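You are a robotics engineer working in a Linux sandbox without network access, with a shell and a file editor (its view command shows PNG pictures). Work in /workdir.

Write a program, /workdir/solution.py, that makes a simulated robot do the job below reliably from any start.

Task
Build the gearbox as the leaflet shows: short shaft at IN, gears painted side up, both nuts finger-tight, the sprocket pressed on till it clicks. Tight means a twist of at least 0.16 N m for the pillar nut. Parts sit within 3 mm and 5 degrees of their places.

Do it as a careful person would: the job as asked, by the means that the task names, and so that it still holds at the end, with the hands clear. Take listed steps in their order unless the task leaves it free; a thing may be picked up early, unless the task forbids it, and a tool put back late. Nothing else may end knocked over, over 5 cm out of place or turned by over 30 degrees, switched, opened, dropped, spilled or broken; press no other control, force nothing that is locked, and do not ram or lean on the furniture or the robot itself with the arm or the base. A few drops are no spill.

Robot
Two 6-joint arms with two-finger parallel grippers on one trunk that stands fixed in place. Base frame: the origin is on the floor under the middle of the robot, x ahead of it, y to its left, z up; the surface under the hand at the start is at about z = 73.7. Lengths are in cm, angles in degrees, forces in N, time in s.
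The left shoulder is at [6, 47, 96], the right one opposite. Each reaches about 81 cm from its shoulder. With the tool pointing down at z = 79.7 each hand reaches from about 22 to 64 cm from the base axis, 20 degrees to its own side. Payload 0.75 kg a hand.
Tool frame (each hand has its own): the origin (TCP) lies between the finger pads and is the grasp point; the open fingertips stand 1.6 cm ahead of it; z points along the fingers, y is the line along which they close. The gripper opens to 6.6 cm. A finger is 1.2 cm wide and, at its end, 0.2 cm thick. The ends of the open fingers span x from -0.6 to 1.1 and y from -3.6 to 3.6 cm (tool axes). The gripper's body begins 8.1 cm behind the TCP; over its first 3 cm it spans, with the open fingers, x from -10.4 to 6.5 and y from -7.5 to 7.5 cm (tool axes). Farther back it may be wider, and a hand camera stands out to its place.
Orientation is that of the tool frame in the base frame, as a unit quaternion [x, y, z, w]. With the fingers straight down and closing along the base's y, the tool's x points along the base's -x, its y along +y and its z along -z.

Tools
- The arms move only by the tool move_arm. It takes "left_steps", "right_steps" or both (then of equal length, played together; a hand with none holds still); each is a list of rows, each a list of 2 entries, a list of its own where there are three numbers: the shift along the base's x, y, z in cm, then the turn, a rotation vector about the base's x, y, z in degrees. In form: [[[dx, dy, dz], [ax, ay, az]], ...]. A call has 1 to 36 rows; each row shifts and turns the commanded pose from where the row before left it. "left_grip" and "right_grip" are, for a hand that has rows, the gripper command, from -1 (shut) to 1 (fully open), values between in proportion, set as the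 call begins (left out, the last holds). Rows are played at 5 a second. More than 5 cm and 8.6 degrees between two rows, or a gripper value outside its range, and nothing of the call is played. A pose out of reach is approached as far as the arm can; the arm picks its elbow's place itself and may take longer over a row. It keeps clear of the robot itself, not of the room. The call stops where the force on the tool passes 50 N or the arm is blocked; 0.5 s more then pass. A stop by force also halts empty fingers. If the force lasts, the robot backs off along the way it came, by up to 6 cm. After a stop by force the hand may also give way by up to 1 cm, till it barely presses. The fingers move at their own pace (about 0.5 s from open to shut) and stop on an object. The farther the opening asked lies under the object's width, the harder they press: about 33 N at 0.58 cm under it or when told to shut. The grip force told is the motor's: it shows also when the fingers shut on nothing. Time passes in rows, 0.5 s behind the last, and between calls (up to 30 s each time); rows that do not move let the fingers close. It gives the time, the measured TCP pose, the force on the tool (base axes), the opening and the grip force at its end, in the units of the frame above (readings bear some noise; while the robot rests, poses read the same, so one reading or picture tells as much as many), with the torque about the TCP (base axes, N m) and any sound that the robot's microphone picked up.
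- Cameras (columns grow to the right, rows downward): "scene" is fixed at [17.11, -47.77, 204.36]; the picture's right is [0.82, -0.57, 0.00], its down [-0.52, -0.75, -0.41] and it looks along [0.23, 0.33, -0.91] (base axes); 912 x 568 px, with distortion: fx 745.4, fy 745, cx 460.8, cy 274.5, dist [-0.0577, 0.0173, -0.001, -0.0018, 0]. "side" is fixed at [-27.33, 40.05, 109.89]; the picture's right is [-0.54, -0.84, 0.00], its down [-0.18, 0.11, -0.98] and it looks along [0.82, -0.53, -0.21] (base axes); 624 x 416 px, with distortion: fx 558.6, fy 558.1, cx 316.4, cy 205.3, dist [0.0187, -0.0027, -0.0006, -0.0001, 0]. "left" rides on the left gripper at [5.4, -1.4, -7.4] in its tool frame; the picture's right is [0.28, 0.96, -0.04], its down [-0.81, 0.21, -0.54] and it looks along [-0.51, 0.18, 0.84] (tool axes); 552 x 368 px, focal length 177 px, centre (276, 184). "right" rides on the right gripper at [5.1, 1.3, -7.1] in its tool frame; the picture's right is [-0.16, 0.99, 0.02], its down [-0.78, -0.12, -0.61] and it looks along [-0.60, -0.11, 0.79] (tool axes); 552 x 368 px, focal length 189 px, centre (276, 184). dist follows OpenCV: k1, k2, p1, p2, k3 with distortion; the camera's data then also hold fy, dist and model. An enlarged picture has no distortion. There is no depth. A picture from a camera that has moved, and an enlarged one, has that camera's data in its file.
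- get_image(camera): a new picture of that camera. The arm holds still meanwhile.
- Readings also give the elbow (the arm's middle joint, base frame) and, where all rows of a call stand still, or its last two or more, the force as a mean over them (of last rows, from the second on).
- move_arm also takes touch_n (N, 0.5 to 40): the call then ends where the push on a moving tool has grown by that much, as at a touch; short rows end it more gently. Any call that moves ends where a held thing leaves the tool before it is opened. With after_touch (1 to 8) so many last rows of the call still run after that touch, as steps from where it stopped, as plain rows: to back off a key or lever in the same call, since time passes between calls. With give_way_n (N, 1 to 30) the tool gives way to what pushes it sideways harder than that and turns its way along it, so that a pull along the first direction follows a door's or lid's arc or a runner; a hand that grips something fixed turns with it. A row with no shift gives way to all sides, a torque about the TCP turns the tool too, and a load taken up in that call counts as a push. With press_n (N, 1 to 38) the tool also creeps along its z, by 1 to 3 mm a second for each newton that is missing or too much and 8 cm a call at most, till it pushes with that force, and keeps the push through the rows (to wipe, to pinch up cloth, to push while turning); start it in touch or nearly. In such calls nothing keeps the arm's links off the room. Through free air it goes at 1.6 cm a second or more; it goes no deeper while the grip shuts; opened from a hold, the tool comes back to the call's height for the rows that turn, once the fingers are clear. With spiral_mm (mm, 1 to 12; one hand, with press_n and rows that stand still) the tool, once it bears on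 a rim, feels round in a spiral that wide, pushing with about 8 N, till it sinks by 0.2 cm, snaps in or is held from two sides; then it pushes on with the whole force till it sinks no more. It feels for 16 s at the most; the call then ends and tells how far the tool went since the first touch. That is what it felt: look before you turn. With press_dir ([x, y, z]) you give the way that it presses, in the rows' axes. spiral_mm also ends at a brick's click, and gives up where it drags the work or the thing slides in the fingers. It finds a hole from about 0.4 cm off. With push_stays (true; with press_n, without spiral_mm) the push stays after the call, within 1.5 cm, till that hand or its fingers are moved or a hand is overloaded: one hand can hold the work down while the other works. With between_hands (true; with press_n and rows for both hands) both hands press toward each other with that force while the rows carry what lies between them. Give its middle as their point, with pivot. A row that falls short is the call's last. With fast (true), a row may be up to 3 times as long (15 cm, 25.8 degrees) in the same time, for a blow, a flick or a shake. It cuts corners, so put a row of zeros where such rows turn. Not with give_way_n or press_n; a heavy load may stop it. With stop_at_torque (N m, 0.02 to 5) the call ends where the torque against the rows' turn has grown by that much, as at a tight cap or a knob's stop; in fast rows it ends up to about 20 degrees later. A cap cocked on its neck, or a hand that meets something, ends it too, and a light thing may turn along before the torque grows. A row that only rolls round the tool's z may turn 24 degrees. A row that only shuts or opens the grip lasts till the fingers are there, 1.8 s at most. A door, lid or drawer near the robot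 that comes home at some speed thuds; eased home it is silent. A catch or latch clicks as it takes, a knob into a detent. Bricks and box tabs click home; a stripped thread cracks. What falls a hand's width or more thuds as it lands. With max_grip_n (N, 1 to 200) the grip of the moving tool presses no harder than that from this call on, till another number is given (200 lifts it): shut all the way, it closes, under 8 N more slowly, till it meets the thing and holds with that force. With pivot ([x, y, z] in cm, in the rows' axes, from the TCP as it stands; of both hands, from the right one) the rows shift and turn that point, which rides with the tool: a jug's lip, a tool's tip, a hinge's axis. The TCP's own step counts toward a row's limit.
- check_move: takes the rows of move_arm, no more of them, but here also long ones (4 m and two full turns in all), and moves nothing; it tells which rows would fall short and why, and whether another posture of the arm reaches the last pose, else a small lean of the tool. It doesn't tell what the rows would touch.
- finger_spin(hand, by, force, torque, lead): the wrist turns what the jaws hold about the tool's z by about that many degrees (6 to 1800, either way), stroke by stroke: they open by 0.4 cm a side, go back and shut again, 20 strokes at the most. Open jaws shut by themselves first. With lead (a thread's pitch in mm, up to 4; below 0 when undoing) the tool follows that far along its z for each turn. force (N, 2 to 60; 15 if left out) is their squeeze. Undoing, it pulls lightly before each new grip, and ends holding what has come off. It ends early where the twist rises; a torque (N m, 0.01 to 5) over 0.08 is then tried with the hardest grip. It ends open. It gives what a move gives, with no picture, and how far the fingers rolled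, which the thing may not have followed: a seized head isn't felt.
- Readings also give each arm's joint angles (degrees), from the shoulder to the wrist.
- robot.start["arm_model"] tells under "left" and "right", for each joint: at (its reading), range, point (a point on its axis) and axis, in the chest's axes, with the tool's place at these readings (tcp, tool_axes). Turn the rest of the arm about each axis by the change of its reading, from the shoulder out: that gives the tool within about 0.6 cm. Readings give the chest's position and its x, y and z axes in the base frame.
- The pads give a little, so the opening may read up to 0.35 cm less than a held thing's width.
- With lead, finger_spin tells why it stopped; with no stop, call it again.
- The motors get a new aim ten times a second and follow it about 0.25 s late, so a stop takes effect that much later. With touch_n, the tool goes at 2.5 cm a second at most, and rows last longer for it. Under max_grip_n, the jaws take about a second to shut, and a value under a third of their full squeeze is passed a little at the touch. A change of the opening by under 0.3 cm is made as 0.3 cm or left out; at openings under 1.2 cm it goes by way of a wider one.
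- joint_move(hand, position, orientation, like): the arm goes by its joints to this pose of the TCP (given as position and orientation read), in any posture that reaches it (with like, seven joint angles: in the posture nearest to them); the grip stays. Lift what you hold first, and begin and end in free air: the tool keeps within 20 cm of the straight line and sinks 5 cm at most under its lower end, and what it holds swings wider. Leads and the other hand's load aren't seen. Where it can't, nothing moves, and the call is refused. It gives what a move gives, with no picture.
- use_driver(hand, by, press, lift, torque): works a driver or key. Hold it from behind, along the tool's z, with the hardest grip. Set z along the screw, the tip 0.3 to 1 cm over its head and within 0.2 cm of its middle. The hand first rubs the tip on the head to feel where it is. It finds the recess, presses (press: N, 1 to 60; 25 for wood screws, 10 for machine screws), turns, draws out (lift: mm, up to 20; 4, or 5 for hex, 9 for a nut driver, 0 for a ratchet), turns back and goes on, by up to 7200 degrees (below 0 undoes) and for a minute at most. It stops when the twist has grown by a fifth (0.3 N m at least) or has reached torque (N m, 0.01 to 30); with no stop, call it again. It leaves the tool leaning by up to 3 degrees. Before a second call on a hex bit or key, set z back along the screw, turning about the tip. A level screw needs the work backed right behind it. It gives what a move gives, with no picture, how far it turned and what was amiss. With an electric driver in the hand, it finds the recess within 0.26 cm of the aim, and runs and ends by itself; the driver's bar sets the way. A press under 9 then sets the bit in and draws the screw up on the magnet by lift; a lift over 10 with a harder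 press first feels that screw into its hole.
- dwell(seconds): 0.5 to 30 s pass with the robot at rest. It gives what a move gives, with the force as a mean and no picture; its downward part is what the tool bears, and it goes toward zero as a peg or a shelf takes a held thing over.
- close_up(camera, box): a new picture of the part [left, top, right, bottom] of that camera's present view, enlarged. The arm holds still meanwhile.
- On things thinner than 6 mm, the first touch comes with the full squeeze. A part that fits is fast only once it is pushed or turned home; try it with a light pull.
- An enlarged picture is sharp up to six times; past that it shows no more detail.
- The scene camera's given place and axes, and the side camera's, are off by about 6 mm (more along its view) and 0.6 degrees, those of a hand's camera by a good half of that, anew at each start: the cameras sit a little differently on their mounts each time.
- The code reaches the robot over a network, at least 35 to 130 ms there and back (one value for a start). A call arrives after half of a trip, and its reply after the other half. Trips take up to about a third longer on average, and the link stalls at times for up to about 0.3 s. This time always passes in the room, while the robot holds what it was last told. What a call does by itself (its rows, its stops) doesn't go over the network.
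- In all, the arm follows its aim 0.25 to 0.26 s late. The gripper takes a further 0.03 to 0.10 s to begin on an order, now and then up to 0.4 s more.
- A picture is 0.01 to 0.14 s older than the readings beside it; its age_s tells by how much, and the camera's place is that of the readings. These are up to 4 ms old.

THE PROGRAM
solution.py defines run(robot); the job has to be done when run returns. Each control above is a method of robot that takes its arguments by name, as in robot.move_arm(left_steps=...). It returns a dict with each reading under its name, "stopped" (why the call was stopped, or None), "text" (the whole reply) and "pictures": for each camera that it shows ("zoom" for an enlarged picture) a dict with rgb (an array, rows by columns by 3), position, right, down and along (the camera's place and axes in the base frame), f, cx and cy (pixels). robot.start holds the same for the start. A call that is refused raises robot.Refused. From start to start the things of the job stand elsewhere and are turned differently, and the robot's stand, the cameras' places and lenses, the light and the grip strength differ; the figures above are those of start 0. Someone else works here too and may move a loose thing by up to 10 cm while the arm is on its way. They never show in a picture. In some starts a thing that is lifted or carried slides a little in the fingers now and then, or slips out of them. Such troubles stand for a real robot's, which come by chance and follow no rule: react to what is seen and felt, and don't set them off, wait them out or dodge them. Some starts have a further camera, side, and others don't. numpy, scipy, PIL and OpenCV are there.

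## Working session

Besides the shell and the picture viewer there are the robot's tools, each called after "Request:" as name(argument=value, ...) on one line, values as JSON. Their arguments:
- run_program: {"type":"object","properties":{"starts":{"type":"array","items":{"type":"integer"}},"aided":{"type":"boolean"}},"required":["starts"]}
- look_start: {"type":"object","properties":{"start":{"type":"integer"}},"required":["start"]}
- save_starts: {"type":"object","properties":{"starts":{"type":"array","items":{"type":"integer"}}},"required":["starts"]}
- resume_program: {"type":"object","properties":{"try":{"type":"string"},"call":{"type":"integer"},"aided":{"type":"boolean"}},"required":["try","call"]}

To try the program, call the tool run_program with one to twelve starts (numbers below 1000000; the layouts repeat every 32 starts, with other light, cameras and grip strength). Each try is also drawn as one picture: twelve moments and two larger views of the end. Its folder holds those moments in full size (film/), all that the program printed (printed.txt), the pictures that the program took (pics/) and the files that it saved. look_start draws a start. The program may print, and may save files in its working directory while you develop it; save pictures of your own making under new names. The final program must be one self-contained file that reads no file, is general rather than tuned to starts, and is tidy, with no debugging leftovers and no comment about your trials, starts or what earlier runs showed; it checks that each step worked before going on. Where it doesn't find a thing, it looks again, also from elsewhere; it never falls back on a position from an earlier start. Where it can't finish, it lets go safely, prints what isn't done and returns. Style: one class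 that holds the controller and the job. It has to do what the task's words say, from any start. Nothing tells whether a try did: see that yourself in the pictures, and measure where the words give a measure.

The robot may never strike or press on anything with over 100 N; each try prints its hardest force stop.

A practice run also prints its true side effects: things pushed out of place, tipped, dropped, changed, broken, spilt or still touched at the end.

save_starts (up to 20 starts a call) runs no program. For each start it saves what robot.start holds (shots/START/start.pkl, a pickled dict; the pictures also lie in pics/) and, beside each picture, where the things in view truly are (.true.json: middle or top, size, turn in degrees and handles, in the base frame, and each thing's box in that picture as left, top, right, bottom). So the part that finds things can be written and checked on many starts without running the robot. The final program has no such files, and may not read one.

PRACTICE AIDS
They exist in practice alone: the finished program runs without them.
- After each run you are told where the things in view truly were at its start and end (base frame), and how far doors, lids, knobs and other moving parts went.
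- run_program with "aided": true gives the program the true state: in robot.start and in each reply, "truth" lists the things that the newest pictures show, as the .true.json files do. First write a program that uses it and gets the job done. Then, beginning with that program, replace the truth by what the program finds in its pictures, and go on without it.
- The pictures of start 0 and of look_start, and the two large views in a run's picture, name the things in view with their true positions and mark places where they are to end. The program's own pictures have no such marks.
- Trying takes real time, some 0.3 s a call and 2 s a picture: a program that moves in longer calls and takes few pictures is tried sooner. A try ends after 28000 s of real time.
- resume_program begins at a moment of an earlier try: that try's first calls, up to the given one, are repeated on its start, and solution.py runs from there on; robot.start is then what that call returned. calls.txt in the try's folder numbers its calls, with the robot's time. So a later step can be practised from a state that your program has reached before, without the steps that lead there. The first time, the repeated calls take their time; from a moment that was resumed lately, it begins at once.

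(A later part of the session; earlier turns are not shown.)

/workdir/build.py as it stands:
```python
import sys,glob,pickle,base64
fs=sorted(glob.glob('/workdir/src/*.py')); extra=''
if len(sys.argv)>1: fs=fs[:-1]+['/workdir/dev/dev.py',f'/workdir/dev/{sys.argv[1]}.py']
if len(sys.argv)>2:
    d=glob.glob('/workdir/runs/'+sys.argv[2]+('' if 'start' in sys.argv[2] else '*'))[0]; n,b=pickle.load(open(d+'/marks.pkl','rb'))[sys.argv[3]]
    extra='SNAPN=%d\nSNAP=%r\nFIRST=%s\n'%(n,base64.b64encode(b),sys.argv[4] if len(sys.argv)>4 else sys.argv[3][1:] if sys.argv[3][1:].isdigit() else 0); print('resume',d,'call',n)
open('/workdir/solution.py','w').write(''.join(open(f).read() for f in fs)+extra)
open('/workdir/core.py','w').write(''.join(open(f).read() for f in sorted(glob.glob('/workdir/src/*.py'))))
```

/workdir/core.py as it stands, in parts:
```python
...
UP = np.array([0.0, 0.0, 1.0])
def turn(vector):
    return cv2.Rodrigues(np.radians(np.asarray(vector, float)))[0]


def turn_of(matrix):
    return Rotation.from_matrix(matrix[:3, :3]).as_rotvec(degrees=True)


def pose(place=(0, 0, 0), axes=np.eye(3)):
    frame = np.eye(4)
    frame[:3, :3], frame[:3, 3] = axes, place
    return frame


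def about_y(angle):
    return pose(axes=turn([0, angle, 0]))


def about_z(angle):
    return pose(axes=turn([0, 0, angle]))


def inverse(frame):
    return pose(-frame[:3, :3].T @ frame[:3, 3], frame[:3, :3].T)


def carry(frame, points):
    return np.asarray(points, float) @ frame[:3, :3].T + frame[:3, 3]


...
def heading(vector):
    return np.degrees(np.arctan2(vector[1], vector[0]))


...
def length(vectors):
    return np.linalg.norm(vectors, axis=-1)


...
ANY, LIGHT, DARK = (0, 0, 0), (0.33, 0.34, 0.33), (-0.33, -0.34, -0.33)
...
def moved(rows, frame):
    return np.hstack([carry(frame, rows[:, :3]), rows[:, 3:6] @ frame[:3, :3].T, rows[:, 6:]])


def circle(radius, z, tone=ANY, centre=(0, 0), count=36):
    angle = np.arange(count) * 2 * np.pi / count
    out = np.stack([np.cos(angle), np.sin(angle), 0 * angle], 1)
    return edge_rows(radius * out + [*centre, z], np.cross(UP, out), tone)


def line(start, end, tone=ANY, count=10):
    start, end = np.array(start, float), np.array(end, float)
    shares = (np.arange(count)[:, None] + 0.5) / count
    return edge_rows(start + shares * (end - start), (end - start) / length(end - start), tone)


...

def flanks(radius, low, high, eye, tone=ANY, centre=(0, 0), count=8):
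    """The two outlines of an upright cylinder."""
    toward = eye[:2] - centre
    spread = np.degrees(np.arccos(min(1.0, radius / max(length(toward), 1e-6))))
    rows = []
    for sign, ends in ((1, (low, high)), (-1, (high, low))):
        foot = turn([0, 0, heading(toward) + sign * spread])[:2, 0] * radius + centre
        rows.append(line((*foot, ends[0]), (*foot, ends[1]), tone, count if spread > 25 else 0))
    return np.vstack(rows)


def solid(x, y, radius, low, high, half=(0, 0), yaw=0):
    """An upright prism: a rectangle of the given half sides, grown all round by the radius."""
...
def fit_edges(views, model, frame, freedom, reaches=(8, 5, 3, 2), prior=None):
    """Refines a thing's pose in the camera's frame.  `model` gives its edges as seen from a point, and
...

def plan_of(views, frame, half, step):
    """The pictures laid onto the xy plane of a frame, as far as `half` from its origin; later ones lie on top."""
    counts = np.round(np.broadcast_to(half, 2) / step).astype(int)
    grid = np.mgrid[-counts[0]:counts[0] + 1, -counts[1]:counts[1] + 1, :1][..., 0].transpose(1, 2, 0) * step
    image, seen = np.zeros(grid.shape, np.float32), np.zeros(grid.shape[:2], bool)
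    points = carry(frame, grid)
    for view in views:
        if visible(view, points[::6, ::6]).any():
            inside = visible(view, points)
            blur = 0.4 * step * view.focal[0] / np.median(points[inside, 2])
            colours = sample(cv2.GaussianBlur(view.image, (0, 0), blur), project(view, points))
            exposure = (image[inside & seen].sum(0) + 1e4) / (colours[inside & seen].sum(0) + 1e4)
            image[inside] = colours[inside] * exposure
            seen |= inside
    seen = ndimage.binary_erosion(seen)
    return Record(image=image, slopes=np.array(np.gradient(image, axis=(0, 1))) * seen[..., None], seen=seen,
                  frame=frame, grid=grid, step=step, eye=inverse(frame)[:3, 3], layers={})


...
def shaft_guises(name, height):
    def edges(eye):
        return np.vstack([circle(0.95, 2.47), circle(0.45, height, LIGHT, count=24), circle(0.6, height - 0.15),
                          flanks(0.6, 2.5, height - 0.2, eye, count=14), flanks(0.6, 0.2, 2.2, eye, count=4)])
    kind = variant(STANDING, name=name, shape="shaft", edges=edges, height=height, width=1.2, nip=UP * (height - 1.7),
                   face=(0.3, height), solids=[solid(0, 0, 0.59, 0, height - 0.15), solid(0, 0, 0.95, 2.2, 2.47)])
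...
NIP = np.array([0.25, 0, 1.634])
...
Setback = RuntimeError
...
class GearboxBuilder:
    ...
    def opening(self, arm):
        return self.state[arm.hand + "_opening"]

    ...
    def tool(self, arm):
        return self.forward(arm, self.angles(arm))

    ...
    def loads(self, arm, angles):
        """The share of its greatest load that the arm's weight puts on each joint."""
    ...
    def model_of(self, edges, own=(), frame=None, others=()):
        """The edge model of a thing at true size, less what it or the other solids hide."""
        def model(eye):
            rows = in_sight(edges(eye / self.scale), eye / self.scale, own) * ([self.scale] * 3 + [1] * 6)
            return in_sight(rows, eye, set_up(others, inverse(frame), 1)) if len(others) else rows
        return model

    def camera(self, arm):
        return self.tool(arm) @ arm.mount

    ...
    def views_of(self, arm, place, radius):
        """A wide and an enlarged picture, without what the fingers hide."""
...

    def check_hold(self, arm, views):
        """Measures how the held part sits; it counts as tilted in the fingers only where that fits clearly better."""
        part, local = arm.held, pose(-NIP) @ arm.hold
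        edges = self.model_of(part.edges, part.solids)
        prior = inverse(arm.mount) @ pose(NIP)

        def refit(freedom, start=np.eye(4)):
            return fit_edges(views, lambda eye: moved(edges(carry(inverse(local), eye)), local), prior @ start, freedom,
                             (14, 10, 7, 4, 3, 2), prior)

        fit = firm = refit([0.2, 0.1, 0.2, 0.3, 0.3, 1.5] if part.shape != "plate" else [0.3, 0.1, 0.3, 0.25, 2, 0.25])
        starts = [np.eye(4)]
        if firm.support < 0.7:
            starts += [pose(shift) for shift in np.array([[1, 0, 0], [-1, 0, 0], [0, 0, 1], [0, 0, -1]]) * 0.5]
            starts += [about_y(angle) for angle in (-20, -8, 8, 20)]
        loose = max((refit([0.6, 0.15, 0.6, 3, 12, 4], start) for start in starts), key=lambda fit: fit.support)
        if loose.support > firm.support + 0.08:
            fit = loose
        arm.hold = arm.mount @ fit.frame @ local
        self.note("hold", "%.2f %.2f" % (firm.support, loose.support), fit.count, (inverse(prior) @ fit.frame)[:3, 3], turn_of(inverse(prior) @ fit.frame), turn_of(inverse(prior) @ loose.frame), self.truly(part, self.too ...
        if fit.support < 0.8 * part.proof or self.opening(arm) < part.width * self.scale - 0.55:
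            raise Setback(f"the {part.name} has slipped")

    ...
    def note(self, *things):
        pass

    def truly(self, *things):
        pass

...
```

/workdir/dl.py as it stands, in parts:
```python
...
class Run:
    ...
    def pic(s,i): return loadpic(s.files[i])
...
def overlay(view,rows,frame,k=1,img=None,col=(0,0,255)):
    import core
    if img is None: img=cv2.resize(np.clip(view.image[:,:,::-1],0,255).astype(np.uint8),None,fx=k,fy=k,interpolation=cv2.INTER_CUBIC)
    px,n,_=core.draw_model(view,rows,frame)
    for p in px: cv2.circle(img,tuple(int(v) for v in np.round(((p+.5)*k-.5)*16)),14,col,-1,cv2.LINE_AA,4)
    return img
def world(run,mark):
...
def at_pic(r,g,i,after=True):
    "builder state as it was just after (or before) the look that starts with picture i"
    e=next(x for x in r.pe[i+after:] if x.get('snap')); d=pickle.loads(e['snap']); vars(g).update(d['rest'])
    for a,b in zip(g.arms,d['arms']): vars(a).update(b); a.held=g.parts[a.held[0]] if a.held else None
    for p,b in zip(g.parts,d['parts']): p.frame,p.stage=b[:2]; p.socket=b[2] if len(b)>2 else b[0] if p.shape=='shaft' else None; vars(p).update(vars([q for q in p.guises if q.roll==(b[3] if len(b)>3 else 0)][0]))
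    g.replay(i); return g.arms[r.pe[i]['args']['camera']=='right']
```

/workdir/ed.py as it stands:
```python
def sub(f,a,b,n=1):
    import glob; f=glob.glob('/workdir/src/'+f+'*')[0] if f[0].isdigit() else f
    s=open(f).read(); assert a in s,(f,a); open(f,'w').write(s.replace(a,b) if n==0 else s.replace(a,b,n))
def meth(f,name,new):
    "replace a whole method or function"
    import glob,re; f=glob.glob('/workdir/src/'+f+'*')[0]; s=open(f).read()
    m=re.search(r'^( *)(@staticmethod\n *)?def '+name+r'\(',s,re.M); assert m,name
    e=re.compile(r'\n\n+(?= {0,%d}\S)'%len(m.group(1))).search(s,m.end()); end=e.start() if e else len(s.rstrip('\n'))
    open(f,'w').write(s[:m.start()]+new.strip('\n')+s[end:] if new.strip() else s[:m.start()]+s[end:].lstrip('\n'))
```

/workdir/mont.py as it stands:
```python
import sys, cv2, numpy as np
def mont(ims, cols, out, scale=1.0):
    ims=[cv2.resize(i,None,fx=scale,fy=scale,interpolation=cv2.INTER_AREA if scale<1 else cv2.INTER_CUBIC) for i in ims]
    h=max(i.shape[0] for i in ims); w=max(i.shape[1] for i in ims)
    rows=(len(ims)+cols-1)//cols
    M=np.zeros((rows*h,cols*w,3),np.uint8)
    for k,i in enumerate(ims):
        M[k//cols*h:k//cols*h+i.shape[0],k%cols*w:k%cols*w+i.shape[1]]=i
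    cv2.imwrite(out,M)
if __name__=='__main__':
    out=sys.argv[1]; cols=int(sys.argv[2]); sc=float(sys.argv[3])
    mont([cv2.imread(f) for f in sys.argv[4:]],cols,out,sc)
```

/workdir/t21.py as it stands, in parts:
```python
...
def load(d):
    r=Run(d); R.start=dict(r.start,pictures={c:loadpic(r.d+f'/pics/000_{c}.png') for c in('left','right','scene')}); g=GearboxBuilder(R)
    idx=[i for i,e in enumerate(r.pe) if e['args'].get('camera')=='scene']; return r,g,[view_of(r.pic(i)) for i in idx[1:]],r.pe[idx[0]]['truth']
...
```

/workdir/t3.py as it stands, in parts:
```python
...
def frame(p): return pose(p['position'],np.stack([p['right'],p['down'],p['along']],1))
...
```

```bash
cd /workdir && cat > t55.py <<'E'
# collect hold looks (views + state) for a stress test of check_hold
import dl,core,cv2,numpy as np,pickle,glob,sys
from core import *
out=[]
for d in sorted(glob.glob('runs/040_*')+glob.glob('runs/038_*')):
    r,g=dl.world(d,'p0'); seen={}
    for i,e in enumerate(r.pe[:-3]):
        if not e.get('snap') or e['args'].get('camera') not in('left','right'): continue
        s=pickle.loads(e['snap']); a=s['arms'][e['args']['camera']=='right']
        if not a['held']: continue
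        k=a['held'][0]; seen[k]=seen.get(k,0)+1
        if seen[k]>3 or seen[k]==2: continue
        out.append((d,i,k))
pickle.dump(out,open('tmp/holds.pkl','wb')); print(len(out))
E
python3 t55.py; cat > t56.py <<'E'
import dl,core,cv2,numpy as np,pickle,glob,sys,time
from core import *
H=pickle.load(open('tmp/holds.pkl','rb')); kinds=eval(sys.argv[1]); step=int(sys.argv[2]) if len(sys.argv)>2 else 1
rng=np.random.default_rng(1); res={}; last=None; t0=time.time()
for d,i,k in [h for h in H if h[2] in kinds][::step]:
    if d!=last: r,g=dl.world(d,'p0'); last=d; g.note=lambda *a:None
    arm=dl.at_pic(r,g,i,False); part=arm.held; before=arm.hold.copy()
    views=g.views_of(arm,carry(g.tool(arm)@arm.hold,UP*part.height),3)
    try: g.check_hold(arm,views)
    except Setback: continue
    ref=arm.hold.copy()
    if length(turn_of(ref@inverse(before)))>2 or length((ref-before)[:3,3])>0.3: print('skip',d,i,k,turn_of(ref@inverse(before)),(ref-before)[:3,3]); continue
    for mode in('slide','pivot'):
        for _ in range(2):
            sh=rng.normal(0,[0.25,0.02,0.3]); ang=rng.choice([-1,1])*rng.uniform(3,15)*(mode=='pivot')
            arm.hold=pose(NIP+sh*(1 if mode=='slide' else .4),turn([0,ang,0]))@pose(-NIP)@ref
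            try: g.check_hold(arm,views); gap=inverse(ref)@arm.hold; err=(length(gap[:2,3]),abs(gap[2,3]),length(turn_of(gap)[:2]))
            except Setback: err=(9,9,99)
            res.setdefault((part.name if k<2 else part.shape,mode),[]).append(err)
for k,v in sorted(res.items()):
    v=np.array(v); print(k,len(v),'lost',(v[:,0]==9).sum(),'foot>.25:',(v[:,0]>.25).sum(),'tilt>3:',(v[:,2]>3).sum(),'median',np.median(v,0),'p90',np.percentile(v,90,axis=0))
print(time.time()-t0)
E
python3 t56.py "(0,1)" & python3 t56.py "range(2,14)" 5; wait
```

```text
607
skip runs/040_start67 209 10 [-0.05 -0.1   0.04] [0.32 0.01 0.06]
('bearing', 'pivot') 36 lost 0 foot>.25: 0 tilt>3: 9 median [0.01 0.   0.46] p90 [0.09 0.03 4.22]
('bearing', 'slide') 36 lost 0 foot>.25: 0 tilt>3: 0 median [0.   0.   0.04] p90 [0.01 0.01 0.29]
('gear', 'pivot') 104 lost 0 foot>.25: 0 tilt>3: 5 median [0.   0.   0.27] p90 [0.01 0.   0.69]
('gear', 'slide') 104 lost 0 foot>.25: 0 tilt>3: 0 median [0.   0.   0.05] p90 [0.   0.01 0.1 ]
('nut', 'pivot') 30 lost 0 foot>.25: 3 tilt>3: 5 median [0.   0.01 0.26] p90 [0.22 0.16 9.07]
('nut', 'slide') 30 lost 0 foot>.25: 0 tilt>3: 0 median [0.   0.02 0.07] p90 [0.02 0.08 0.27]
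('plate', 'pivot') 14 lost 0 foot>.25: 0 tilt>3: 0 median [0.01 0.02 0.45] p90 [0.06 0.23 1.88]
('plate', 'slide') 14 lost 0 foot>.25: 0 tilt>3: 0 median [0.   0.   0.03] p90 [0.   0.   0.05]
('sprocket', 'pivot') 18 lost 0 foot>.25: 0 tilt>3: 0 median [0.01 0.01 0.59] p90 [0.02 0.02 0.97]
('sprocket', 'slide') 18 lost 0 foot>.25: 0 tilt>3: 0 median [0.   0.03 0.05] p90 [0.01 0.06 0.08]
34.77505850791931
skip runs/038_start4 64 1 [0.27 2.11 0.27] [ 0.26 -0.06  0.15]
skip runs/040_start78 51 0 [-4.06 -3.23 -3.21] [-0.71  0.71 -0.04]
('long shaft', 'pivot') 90 lost 0 foot>.25: 34 tilt>3: 15 median [0.09 0.01 0.56] p90 [0.79 0.09 4.63]
('long shaft', 'slide') 90 lost 0 foot>.25: 0 tilt>3: 0 median [0.01 0.01 0.05] p90 [0.05 0.03 0.32]
('short shaft', 'pivot') 94 lost 0 foot>.25: 34 tilt>3: 30 median [0.04 0.01 0.3 ] p90 [0.7  0.03 4.91]
('short shaft', 'slide') 94 lost 0 foot>.25: 3 tilt>3: 2 median [0.01 0.01 0.04] p90 [0.02 0.04 0.17]
41.05251383781433
```

```bash
cd /workdir && python3 - <<'E'
from ed import *
meth('45','check_hold','''
    def check_hold(self, arm, views):
        """Measures how the held part sits; it counts as tilted in the fingers only where that fits clearly better."""
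        part, local = arm.held, pose(-NIP) @ arm.hold
        edges = self.model_of(part.edges, part.solids)
        prior = inverse(arm.mount) @ pose(NIP)

        def refit(freedom, starts):
            return max((fit_edges(views, lambda eye: moved(edges(carry(inverse(local), eye)), local), prior @ start,
                                  freedom, (14, 10, 7, 4, 3, 2), prior) for start in starts), key=merit)

        shifts = [pose((x, 0, z)) for x, z in ((0, 0), (0.4, 0), (-0.4, 0), (0, 0.4), (0, -0.4))]
        firm = refit([0.3, 0.1, 0.3] + ([0.25, 2, 0.25] if part.shape == "plate" else [0.3, 0.3, 1.5]), shifts)
        top = pose(carry(local, UP * part.height * self.scale))
        tilts = [inverse(prior) @ firm.frame @ top @ about_y(angle) @ inverse(top) for angle in TILTS]
        loose = refit([0.6, 0.15, 0.6, 3, 12, 4], shifts + tilts)
        fit = loose if merit(loose) > MARGIN * merit(firm) else firm
        arm.hold = arm.mount @ fit.frame @ local
        self.note("hold", "%.2f %.2f" % (firm.support, loose.support), fit.count, (inverse(prior) @ fit.frame)[:3, 3], turn_of(inverse(prior) @ fit.frame), turn_of(inverse(prior) @ loose.frame), self.truly(part, self.tool(arm) @ arm.hold))
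        if fit.support < 0.8 * part.proof or self.opening(arm) < part.width * self.scale - 0.55:
            raise Setback(f"the {part.name} has slipped")
''')
sub('25','''def plan_of(''','''def merit(fit):
    """Ranks fits so that one gains nothing by hiding edges."""
    return fit.count * fit.support ** 2


TILTS=(-20, -14, -9, -6, -3, 3, 6, 9, 14, 20)
MARGIN=1.15
def plan_of(''')
E
python3 build.py full; sed -i 's/^rng=/for a in sys.argv[3:]: exec(a,vars(core))\nrng=/' t56.py;  python3 t56.py "(0,1)" 1 & python3 t56.py "range(2,14)" 5; wait
```

```text
skip runs/040_start24 182 10 [ 0.4   7.72 -0.52] [-0.26  0.09  0.62]
skip runs/040_start67 209 10 [-0.05 -0.09  0.03] [0.32 0.01 0.06]
('bearing', 'pivot') 36 lost 0 foot>.25: 0 tilt>3: 7 median [0.01 0.   0.45] p90 [0.08 0.02 4.01]
('bearing', 'slide') 36 lost 0 foot>.25: 0 tilt>3: 0 median [0.   0.   0.03] p90 [0.   0.   0.07]
('gear', 'pivot') 104 lost 0 foot>.25: 0 tilt>3: 3 median [0.   0.   0.26] p90 [0.01 0.   0.54]
('gear', 'slide') 104 lost 0 foot>.25: 0 tilt>3: 0 median [0.   0.   0.04] p90 [0.   0.   0.09]
('nut', 'pivot') 30 lost 0 foot>.25: 0 tilt>3: 0 median [0.   0.01 0.21] p90 [0.01 0.01 0.37]
('nut', 'slide') 30 lost 0 foot>.25: 0 tilt>3: 0 median [0.   0.02 0.06] p90 [0.   0.04 0.1 ]
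('plate', 'pivot') 14 lost 0 foot>.25: 0 tilt>3: 0 median [0.01 0.01 0.42] p90 [0.06 0.14 1.86]
('plate', 'slide') 14 lost 0 foot>.25: 0 tilt>3: 0 median [0.   0.   0.03] p90 [0.   0.   0.05]
('sprocket', 'pivot') 18 lost 0 foot>.25: 0 tilt>3: 0 median [0.01 0.01 0.59] p90 [0.02 0.02 0.97]
('sprocket', 'slide') 18 lost 0 foot>.25: 0 tilt>3: 0 median [0.   0.01 0.05] p90 [0.01 0.03 0.07]
115.71484565734863
skip runs/038_start14 62 1 [-2.28  0.78 -2.43] [0.11 0.54 0.06]
skip runs/038_start4 64 1 [0.27 2.11 0.27] [ 0.26 -0.06  0.15]
skip runs/038_start61 49 0 [-3.56 -1.25 -3.57] [-0.07  0.68 -0.09]
skip runs/040_start65 64 1 [ 1.98 -1.34  2.65] [-0.12 -0.55  0.09]
skip runs/040_start78 51 0 [-0.28  1.32 -0.22] [-0.16  0.05  0.28]
skip runs/040_start78 55 0 [-0.27  3.88 -0.32] [0.49 0.06 0.24]
('long shaft', 'pivot') 86 lost 0 foot>.25: 19 tilt>3: 9 median [0.02 0.   0.15] p90 [0.55 0.02 3.17]
('long shaft', 'slide') 86 lost 0 foot>.25: 1 tilt>3: 1 median [0.01 0.01 0.05] p90 [0.02 0.01 0.13]
('short shaft', 'pivot') 90 lost 0 foot>.25: 7 tilt>3: 7 median [0.01 0.   0.05] p90 [0.08 0.02 0.58]
('short shaft', 'slide') 90 lost 1 foot>.25: 1 tilt>3: 1 median [0.   0.01 0.02] p90 [0.02 0.02 0.14]
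125.74464583396912
```

```bash
cd /workdir && python3 - <<'E'
from ed import *
sub('45','''        firm = refit([0.3, 0.1, 0.3] + ([0.25, 2, 0.25] if part.shape == "plate" else [0.3, 0.3, 1.5]), shifts)
''','''        spin = 1.5 if part.shape == "sprocket" else 0.3
        firm = refit([0.3, 0.1, 0.3, 0.3, 2 if part.shape == "plate" else 0.3, spin], shifts)
''')
sub('45','refit([0.6, 0.15, 0.6, 3, 12, 4], shifts + tilts)','refit([0.6, 0.15, 0.6, 0.3, 12, spin], shifts + tilts)')
E
python3 build.py full;  python3 t56.py "(0,1)" 1 & python3 t56.py "range(2,14)" 5; wait
```

```text
skip runs/040_start67 209 10 [-0.06 -0.09  0.04] [0.32 0.01 0.06]
('bearing', 'pivot') 36 lost 0 foot>.25: 0 tilt>3: 7 median [0.01 0.   0.3 ] p90 [0.08 0.02 4.01]
('bearing', 'slide') 36 lost 0 foot>.25: 0 tilt>3: 0 median [0.   0.   0.01] p90 [0.   0.   0.02]
('gear', 'pivot') 104 lost 0 foot>.25: 0 tilt>3: 3 median [0.   0.   0.23] p90 [0.01 0.   0.55]
('gear', 'slide') 104 lost 0 foot>.25: 0 tilt>3: 0 median [0.   0.   0.02] p90 [0.   0.   0.05]
('nut', 'pivot') 30 lost 0 foot>.25: 0 tilt>3: 1 median [0.   0.   0.18] p90 [0.   0.03 0.32]
('nut', 'slide') 30 lost 0 foot>.25: 0 tilt>3: 0 median [0.   0.01 0.03] p90 [0.   0.04 0.07]
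('plate', 'pivot') 14 lost 0 foot>.25: 0 tilt>3: 0 median [0.01 0.01 0.23] p90 [0.06 0.15 1.32]
('plate', 'slide') 14 lost 0 foot>.25: 0 tilt>3: 0 median [0.   0.   0.04] p90 [0.01 0.02 0.14]
('sprocket', 'pivot') 18 lost 0 foot>.25: 0 tilt>3: 0 median [0.01 0.01 0.59] p90 [0.01 0.02 0.93]
('sprocket', 'slide') 18 lost 0 foot>.25: 0 tilt>3: 0 median [0.   0.01 0.05] p90 [0.01 0.03 0.07]
157.29070615768433
skip runs/038_start4 64 1 [0.23 2.12 0.13] [ 0.26 -0.05  0.15]
skip runs/040_start78 51 0 [-0.02  5.68 -0.01] [ 0.42 -0.    0.48]
skip runs/040_start78 55 0 [-0.09  3.89 -0.05] [0.49 0.02 0.24]
('long shaft', 'pivot') 90 lost 0 foot>.25: 6 tilt>3: 2 median [0.02 0.   0.1 ] p90 [0.18 0.02 1.05]
('long shaft', 'slide') 90 lost 0 foot>.25: 0 tilt>3: 0 median [0.01 0.01 0.03] p90 [0.02 0.02 0.14]
('short shaft', 'pivot') 92 lost 0 foot>.25: 7 tilt>3: 6 median [0.01 0.   0.04] p90 [0.04 0.02 0.28]
('short shaft', 'slide') 92 lost 0 foot>.25: 1 tilt>3: 1 median [0.   0.01 0.02] p90 [0.02 0.02 0.13]
172.06547904014587
```

```bash
cd /workdir && cat > t54.py <<'E'
import dl,core,cv2,numpy as np,pickle
from core import *
ims=[]
fe=core.fit_edges; fits=[]
def spy(*a,**k):
    f=fe(*a,**k); fits.append((a[3],f,a[5])); return f
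core.fit_edges=spy
for run,i in (('040_start78',51),('038_start4',64)):
    r,g=dl.world(run+'/' and 'runs/'+run,'p0')
    arm=dl.at_pic(r,g,i,False); part=arm.held; before=arm.hold.copy(); fits.clear()
    views=g.views_of(arm,carry(g.tool(arm)@arm.hold,UP*part.height),3); g.check_hold(arm,views)
    for fr,f,pr in fits: print(fr[4],'%.2f'%f.support,f.count,'%.0f'%merit(f),(inverse(pr)@f.frame)[:3,3],turn_of(inverse(pr)@f.frame))
    v=views[1]; v.image=v.image*1.8; local=pose(-NIP)@before
    for F in (inverse(arm.mount)@before,max([f for fr,f,_ in fits[:5]],key=merit).frame@local,inverse(arm.mount)@arm.hold):
        rows=g.model_of(part.edges,part.solids)(inverse(F)[:3,3])
        ims.append(dl.overlay(v,rows,F,4)[400:1000,800:1400]); print('tilt',turn_of(g.camera(arm)@F@about_z(-heading((g.camera(arm)@F)[:3,0]))))
dl.mont(ims,3,'tmp/a.png',0.8)
E
python3 t54.py
```

```text
hold 0.64 0.70 164 [-0.19 -0.    0.24] [-0.02  5.68 -0.01] [-0.02  5.68 -0.01] None
0.3 0.24 144 9 [ 0.1  -0.15 -0.29] [-0.02 -0.02 -0.01]
0.3 0.28 145 12 [ 0.05 -0.15 -0.16] [-0.   -0.06 -0.  ]
0.3 0.64 163 66 [-0.33 -0.    0.2 ] [ 0.   -0.03  0.  ]
0.3 0.29 147 12 [ 0.04 -0.15 -0.2 ] [-0.04  0.   -0.02]
0.3 0.64 163 66 [-0.33 -0.    0.2 ] [ 0.   -0.03  0.  ]
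12 0.36 128 17 [ 0.29 -0.13 -0.68] [-0.02 -1.97 -0.01]
12 0.39 177 27 [ 0.16 -0.16 -0.24] [-0.02  2.75 -0.01]
12 0.71 155 78 [-0.3   0.    0.22] [-0.09  1.37 -0.04]
12 0.33 128 14 [ 0.23 -0.15 -0.59] [-0.01 -1.77 -0.01]
12 0.71 155 78 [-0.3   0.    0.22] [-0.09  1.37 -0.04]
12 0.68 142 65 [-0.44  0.    0.17] [-0.03 -4.2  -0.01]
12 0.71 140 71 [-0.43 -0.    0.17] [ 0.   -3.72  0.  ]
12 0.73 139 75 [-0.42 -0.    0.17] [ 0.02 -3.49  0.01]
12 0.71 142 72 [-0.42  0.    0.18] [-0.02 -3.44 -0.01]
12 0.77 134 79 [-0.41  0.    0.19] [-0.04 -2.99 -0.02]
12 0.71 155 78 [-0.3   0.    0.22] [-0.09  1.37 -0.04]
12 0.70 164 79 [-0.19 -0.    0.24] [-0.02  5.68 -0.01]
12 0.70 162 79 [-0.19 -0.    0.24] [-0.02  5.69 -0.01]
12 0.51 174 46 [-0.03 -0.01  0.26] [ 0.02 11.3   0.01]
12 0.40 209 33 [ 0.26 -0.02  0.22] [-0.01 20.45 -0.01]
tilt [ 0.35  0.46 -0.  ]
tilt [ 0.37  0.48 -0.  ]
tilt [-4.12 -3.04 -0.11]
hold 0.66 0.84 170 [-0.   -0.01  0.  ] [0.23 2.12 0.13] [0.23 2.12 0.13] None
0.3 0.62 168 66 [-0.04 -0.01 -0.02] [-0.    0.13  0.  ]
0.3 0.42 170 30 [ 0.18 -0.05 -0.09] [0.03 0.52 0.02]
0.3 0.66 155 67 [-0.06 -0.   -0.01] [-0.01 -0.02 -0.  ]
0.3 0.44 170 32 [ 0.18 -0.05 -0.09] [0.01 0.53 0.01]
0.3 0.65 155 66 [-0.06 -0.   -0.01] [-0.01 -0.01 -0.  ]
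12 0.84 170 120 [-0.   -0.01  0.  ] [0.23 2.12 0.13]
12 0.48 170 40 [ 0.15 -0.04 -0.04] [0.11 0.9  0.07]
12 0.73 145 77 [-0.09 -0.   -0.03] [ 0.03 -1.36  0.02]
12 0.41 171 29 [ 0.04 -0.    0.07] [0.25 1.37 0.15]
12 0.73 145 77 [-0.09 -0.   -0.03] [ 0.03 -1.36  0.01]
12 0.73 145 77 [-0.09 -0.   -0.03] [ 0.03 -1.36  0.02]
12 0.73 145 77 [-0.09 -0.   -0.03] [ 0.03 -1.36  0.02]
12 0.73 145 77 [-0.09 -0.   -0.03] [ 0.03 -1.36  0.02]
12 0.73 145 77 [-0.09 -0.   -0.03] [ 0.03 -1.36  0.02]
12 0.73 145 77 [-0.09 -0.   -0.03] [ 0.03 -1.36  0.01]
12 0.84 170 120 [-0.   -0.01  0.  ] [0.23 2.12 0.13]
12 0.84 170 120 [-0.   -0.01  0.  ] [0.23 2.12 0.13]
12 0.84 170 120 [-0.   -0.01  0.  ] [0.23 2.12 0.13]
12 0.40 216 34 [ 0.37 -0.02  0.08] [ 0.02 15.66  0.02]
12 0.39 215 33 [ 0.65 -0.04  0.09] [ 0.13 24.46  0.09]
tilt [ 0.31  0.53 -0.  ]
tilt [ 0.33  0.54 -0.  ]
tilt [-1.66 -0.28 -0.01]
```

View /workdir/tmp/a.png

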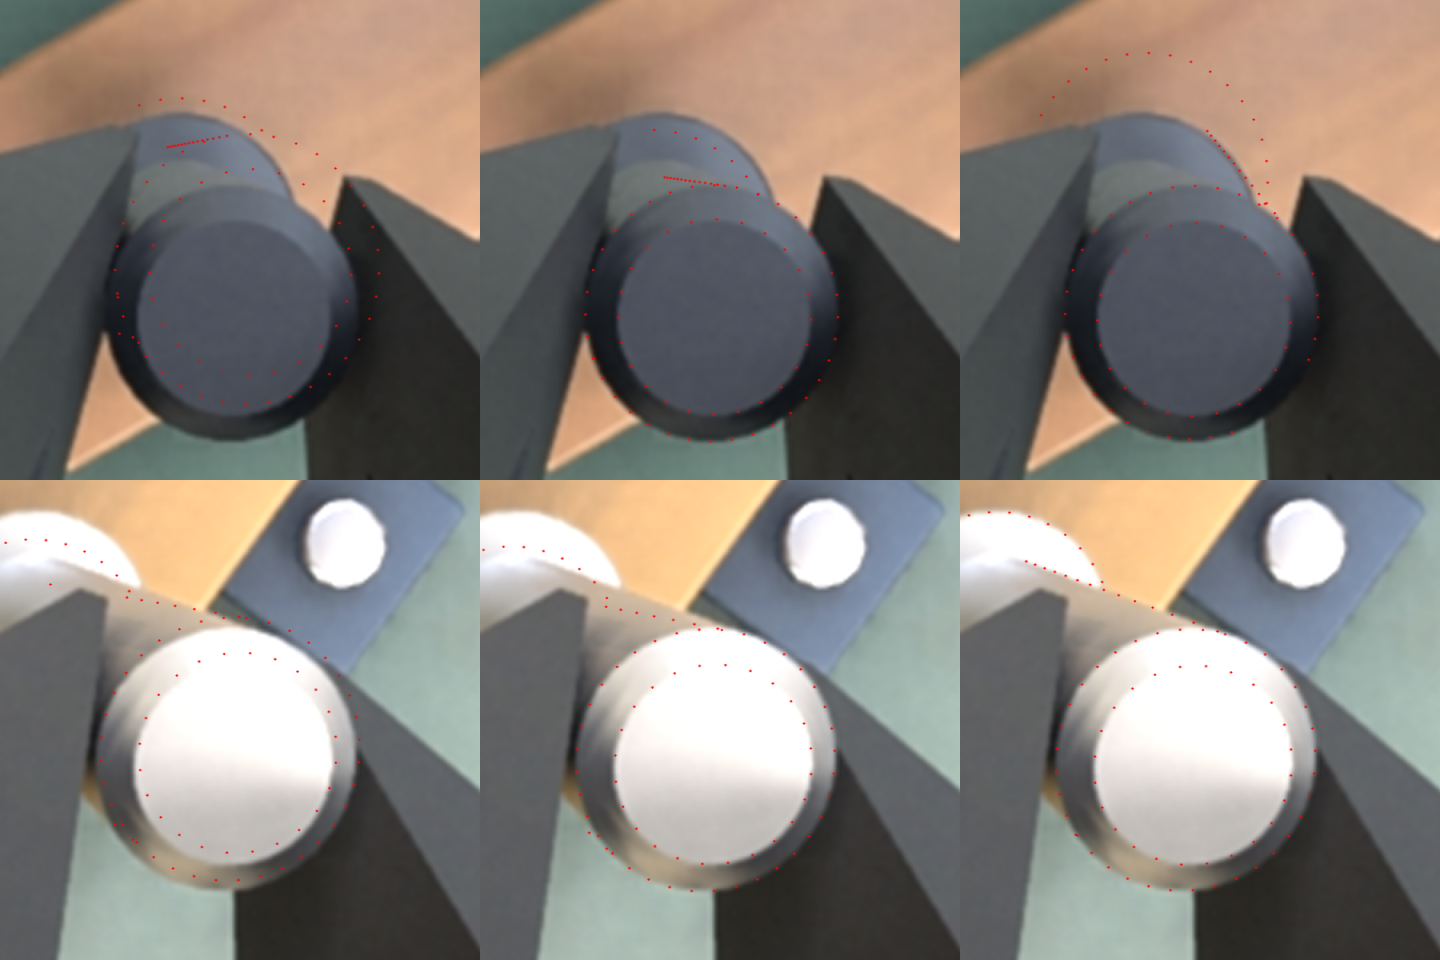

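```bash
cd /workdir && python3 - <<'E'
from ed import *
meth('25','flanks','''
def flanks(radius, low, high, eye, tone=ANY, centre=(0, 0), count=8):
    """The two outlines of an upright cylinder, with fewer samples if they are foreshortened."""
    toward = eye - (*centre, low)
    spread = np.degrees(np.arccos(min(1.0, radius / max(length(toward[:2]), 1e-6))))
    count = min(count, int(8 * (high - low) * length(toward[:2]) * np.sin(np.radians(spread)) / length(toward)))
    rows = []
    for sign, ends in ((1, (low, high)), (-1, (high, low))):
        foot = turn([0, 0, heading(toward) + sign * spread])[:2, 0] * radius + centre
        rows.append(line((*foot, ends[0]), (*foot, ends[1]), tone, count))
    return np.vstack(rows)
''')
sub('30','circle(0.95, 2.47), circle(0.45','circle(0.95, 2.47, count=48), circle(0.45')
sub('30','''circle(0.45, height, LIGHT, count=24), circle(0.6, height - 0.15),
                          flanks(0.6, 2.5, height - 0.2, eye, count=14), flanks(0.6, 0.2, 2.2, eye, count=4)])''','''circle(0.45, height, LIGHT, count=24),
                          circle(0.6, height - 0.15), flanks(0.6, 2.5, height - 0.2, eye, count=14),
                          flanks(0.6, 0.2, 2.2, eye, count=4)])''')
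E
python3 build.py full; python3 t54.py | grep -v "^0.3\|tilt"; python3 t56.py "(0,1)" 1 & python3 t56.py "(0,1)" 1 "MARGIN=1.25"; wait
```

```text
hold 0.65 0.79 139 [-0.3   0.    0.22] [-0.13  1.36 -0.06] [-0.13  1.36 -0.06] None
12 0.38 137 20 [-0.03 -0.05 -0.07] [-0.04 -0.58 -0.02]
12 0.34 134 16 [ 0.03 -0.15 -0.15] [-0.03 -0.96 -0.01]
12 0.79 139 87 [-0.3   0.    0.22] [-0.13  1.36 -0.06]
12 0.32 131 13 [ 0.21 -0.13 -0.51] [-0.02 -1.44 -0.01]
12 0.79 139 87 [-0.3   0.    0.22] [-0.13  1.36 -0.06]
12 0.66 141 61 [-0.49  0.    0.13] [-0.01 -6.61 -0.  ]
12 0.66 137 59 [-0.44  0.    0.17] [-0.01 -4.19 -0.  ]
12 0.66 136 60 [-0.46  0.    0.15] [-0.01 -5.22 -0.  ]
12 0.66 137 60 [-0.44  0.    0.17] [-0.01 -4.19 -0.  ]
12 0.72 135 70 [-0.39 -0.    0.19] [-0.   -2.24 -0.  ]
12 0.79 139 87 [-0.3   0.    0.22] [-0.13  1.36 -0.06]
12 0.79 139 87 [-0.3   0.    0.22] [-0.13  1.36 -0.06]
12 0.51 178 47 [-0.03 -0.01  0.26] [ 0.02 11.27  0.01]
12 0.51 178 47 [-0.03 -0.01  0.26] [ 0.02 11.28  0.01]
12 0.39 217 33 [ 0.27 -0.02  0.21] [-0.01 20.42 -0.  ]
hold 0.65 0.84 170 [ 0.   -0.01  0.  ] [0.25 2.1  0.14] [0.25 2.1  0.14] None
12 0.84 170 120 [ 0.   -0.01  0.  ] [0.25 2.1  0.14]
12 0.52 168 45 [ 0.15 -0.04 -0.03] [0.12 0.91 0.07]
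12 0.73 142 75 [-0.09 -0.   -0.03] [-0.01 -1.5  -0.01]
12 0.43 169 31 [ 0.1  -0.01  0.  ] [0.25 1.14 0.14]
12 0.68 151 69 [-0.07 -0.   -0.02] [-0.01 -0.5  -0.  ]
12 0.72 143 74 [-0.09 -0.   -0.03] [-0.01 -1.46 -0.  ]
12 0.72 133 69 [-0.15 -0.   -0.08] [-0.02 -4.38 -0.01]
12 0.75 166 94 [-0.01 -0.01  0.  ] [0.16 1.98 0.09]
12 0.73 142 75 [-0.09 -0.   -0.03] [-0.01 -1.49 -0.01]
12 0.71 136 69 [-0.11 -0.   -0.05] [-0.02 -2.66 -0.01]
12 0.84 170 120 [ 0.   -0.01  0.  ] [0.25 2.1  0.14]
12 0.84 170 120 [ 0.   -0.01  0.  ] [0.25 2.1  0.14]
12 0.84 170 120 [ 0.   -0.01  0.  ] [0.25 2.1  0.14]
12 0.39 229 35 [ 0.39 -0.03  0.06] [ 0.03 15.88  0.02]
12 0.38 231 33 [ 0.65 -0.04  0.09] [ 0.14 24.49  0.1 ]
skip runs/038_start4 64 1 [0.25 2.1  0.14] [ 0.26 -0.05  0.14]
skip runs/040_start78 51 0 [-0.13  1.36 -0.06] [-0.16  0.02  0.28]
('long shaft', 'pivot') 90 lost 0 foot>.25: 16 tilt>3: 10 median [0.03 0.   0.17] p90 [0.52 0.03 3.17]
('long shaft', 'slide') 90 lost 0 foot>.25: 0 tilt>3: 0 median [0.01 0.01 0.04] p90 [0.02 0.02 0.15]
('short shaft', 'pivot') 94 lost 0 foot>.25: 7 tilt>3: 7 median [0.01 0.   0.06] p90 [0.17 0.03 1.2 ]
('short shaft', 'slide') 94 lost 0 foot>.25: 1 tilt>3: 0 median [0.   0.01 0.03] p90 [0.02 0.02 0.17]
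153.96367478370667
skip runs/038_start4 64 1 [0.25 2.1  0.14] [ 0.26 -0.05  0.14]
skip runs/040_start78 51 0 [-0.13  1.36 -0.06] [-0.16  0.02  0.28]
('long shaft', 'pivot') 90 lost 0 foot>.25: 12 tilt>3: 5 median [0.02 0.   0.13] p90 [0.41 0.02 2.39]
('long shaft', 'slide') 90 lost 0 foot>.25: 0 tilt>3: 0 median [0.01 0.01 0.04] p90 [0.02 0.02 0.14]
('short shaft', 'pivot') 94 lost 0 foot>.25: 2 tilt>3: 2 median [0.01 0.   0.04] p90 [0.02 0.02 0.22]
('short shaft', 'slide') 94 lost 0 foot>.25: 1 tilt>3: 0 median [0.   0.01 0.03] p90 [0.02 0.02 0.15]
158.67486429214478
```

```bash
cd /workdir && python3 - <<'E'
from ed import *
sub('25','''TILTS=(-20, -14, -9, -6, -3, 3, 6, 9, 14, 20)
MARGIN=1.15
''','')
sub('45','''        tilts = [inverse(prior) @ firm.frame @ top @ about_y(angle) @ inverse(top) for angle in TILTS]
''','''        tilts = [inverse(prior) @ firm.frame @ top @ about_y(sign * angle) @ inverse(top)
                 for angle in (3, 6, 9, 14, 20) for sign in (1, -1)]
''')
sub('45','MARGIN','1.15')
E
python3 build.py full; grep -v "travel\|learn" runs/040_start74/out.txt | awk '$1>=476 && $1<=540' | cut -c1-170; cat > t57.py <<'E'
import dl,core,cv2,numpy as np,pickle
r=dl.Run('runs/040_start74')
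dl.mont([r.pic(i)['rgb'][:,:,::-1] for i in (222,223,224,226)],2,'tmp/a.png',1)
E
python3 t57.py
```

```text
476 p213 housing left 0.78 432 [-0.02 -0.01 -0.08] [-0.32  0.25  0.08]
476 p213 seen plate 0.77 168 [ 0.05 -0.01 -0.1 ] TRUE [-0.2  0.6  0.3] y-88 t0
476 p213 MARK p11 t=698
476 p213 ===== nut left 30 1.3
479 p215 housing left 0.78 116 [-0.11  0.04 -0.13] [ 0.8   0.87 -0.67]
479 p215 spot nut 0 0.96 1.00 108 [37.51 24.17 74.01] [ 0.08 -0.06 -0.15]
479 p215 refine 0.26 30 [0.  0.  0.7] 1.20
482 p217 housing left 1.00 14 [-0.08  0.06  0.09] [ 0.18 -0.28 -0.14]
482 p217 spot nut 0 0.95 0.93 97 [37.41 24.16 74.1 ] [-0.1  -0.01  0.08]
483 p217 at grasp [-0.1   0.06 -0.05] [-0.01 -0.01  0.07  0.19 -0.09 -0.25]
484 p217 gripped 1.38 1.50
487 p219 hold 0.76 0.76 131 [0.   0.01 0.02] [-0.    0.05 -0.03] [-0.06  0.25 -0.07] TRUE [-0.3  0.4  0.3] y59 t0
487 p219 housing left 1.00 22 [-0.05 -0.15 -0.1 ] [-0.43  0.02 -0.06]
492 p221 hold 0.77 0.78 131 [-0.01  0.    0.02] [-0.02  0.06 -0.23] [-0.2   0.23 -0.2 ] TRUE [-0.3  0.6  0.2] y94 t0
492 p221 housing left 0.88 170 [-0.01  0.03 -0.  ] [ 0.26 -0.33 -0.05]
495 p223 hold 0.79 0.85 131 [-0.  0.  0.] [-0.01  0.04 -0.15] [-0.12  0.18 -0.12] TRUE [-0.3  0.5  0.2] y94 t0
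495 p223 housing left 0.82 170 [0.01 0.01 0.02] [ 0.1  -0.31  0.02]
495 p223 lined [-0.03 -0.    0.42] [0.03 0.47 0.12]
496 p223 stuck [ 0.09 -0.2  -0.21]
497 p223 entered [ 0.   -0.21 -0.56] TRUE [-0.2  1.   0.4] y149 t20
498 p223 down [ 0.02 -0.14  0.78]
503 p225 housing left 0.86 242 [ 0.03  0.01 -0.04] [-0.05 -0.21 -0.05]
503 p225 seen nut 0.17 98 [-0.07  0.32  0.52] TRUE [-0.1  0.5  0.5] y148 t22
503 p225 SETBACK the nut is not on its seat
503 p225 MARK safe503 t=732
507 p227 housing left 0.72 278 [-0.02 -0.04 -0.04] [ 0.21 -0.55 -0.08]
507 p227 seen nut 0.20 98 [-0.12  0.32  0.31] TRUE [-0.1  0.5  0.7] y148 t22
526 p243 found nut 0 0.96 TRUE [0.1 0.9 0.2] y-178 t0
526 p243 found nut 0 0.76 TRUE [-0.  -1.2 10.5] y148 t22
526 p243 found sprocket 0 0.66 TRUE [0.3 0.4 0.3] y-38 t0
530 p245 housing right 0.80 130 [0.1  0.09 0.09] [ 0.24 -0.29 -0.63]
530 p245 spot nut 0 0.96 1.00 97 [ 58.2  -20.88  74.1 ] [-0.1   0.13  0.01]
530 p245 spot nut -90 0.70 0.33 72 [ 58.21 -20.92  74.27] [-0.1   0.09  0.17]
530 p245 spot nut 93 0.50 0.24 38 [ 58.07 -21.03  74.09] [-0.23 -0.02  0.  ]
535 p247 housing left 0.76 276 [-0.01  0.02 -0.04] [-0.17 -0.35  0.06]
535 p247 spot nut 0 0.06 0.04 72 [50.    7.93 74.09] [ 2.06 -2.3  -0.  ]
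535 p247 spot nut -90 0.06 0.09 65 [48.11  8.56 74.1 ] [ 0.17 -1.67  0.  ]
535 p247 spot nut 93 0.19 0.17 24 [50.51 12.93 74.09] [2.57 2.7  0.  ]
535 p247 SETBACK the nut is not where it was
535 p247 MARK safe535 t=797
```

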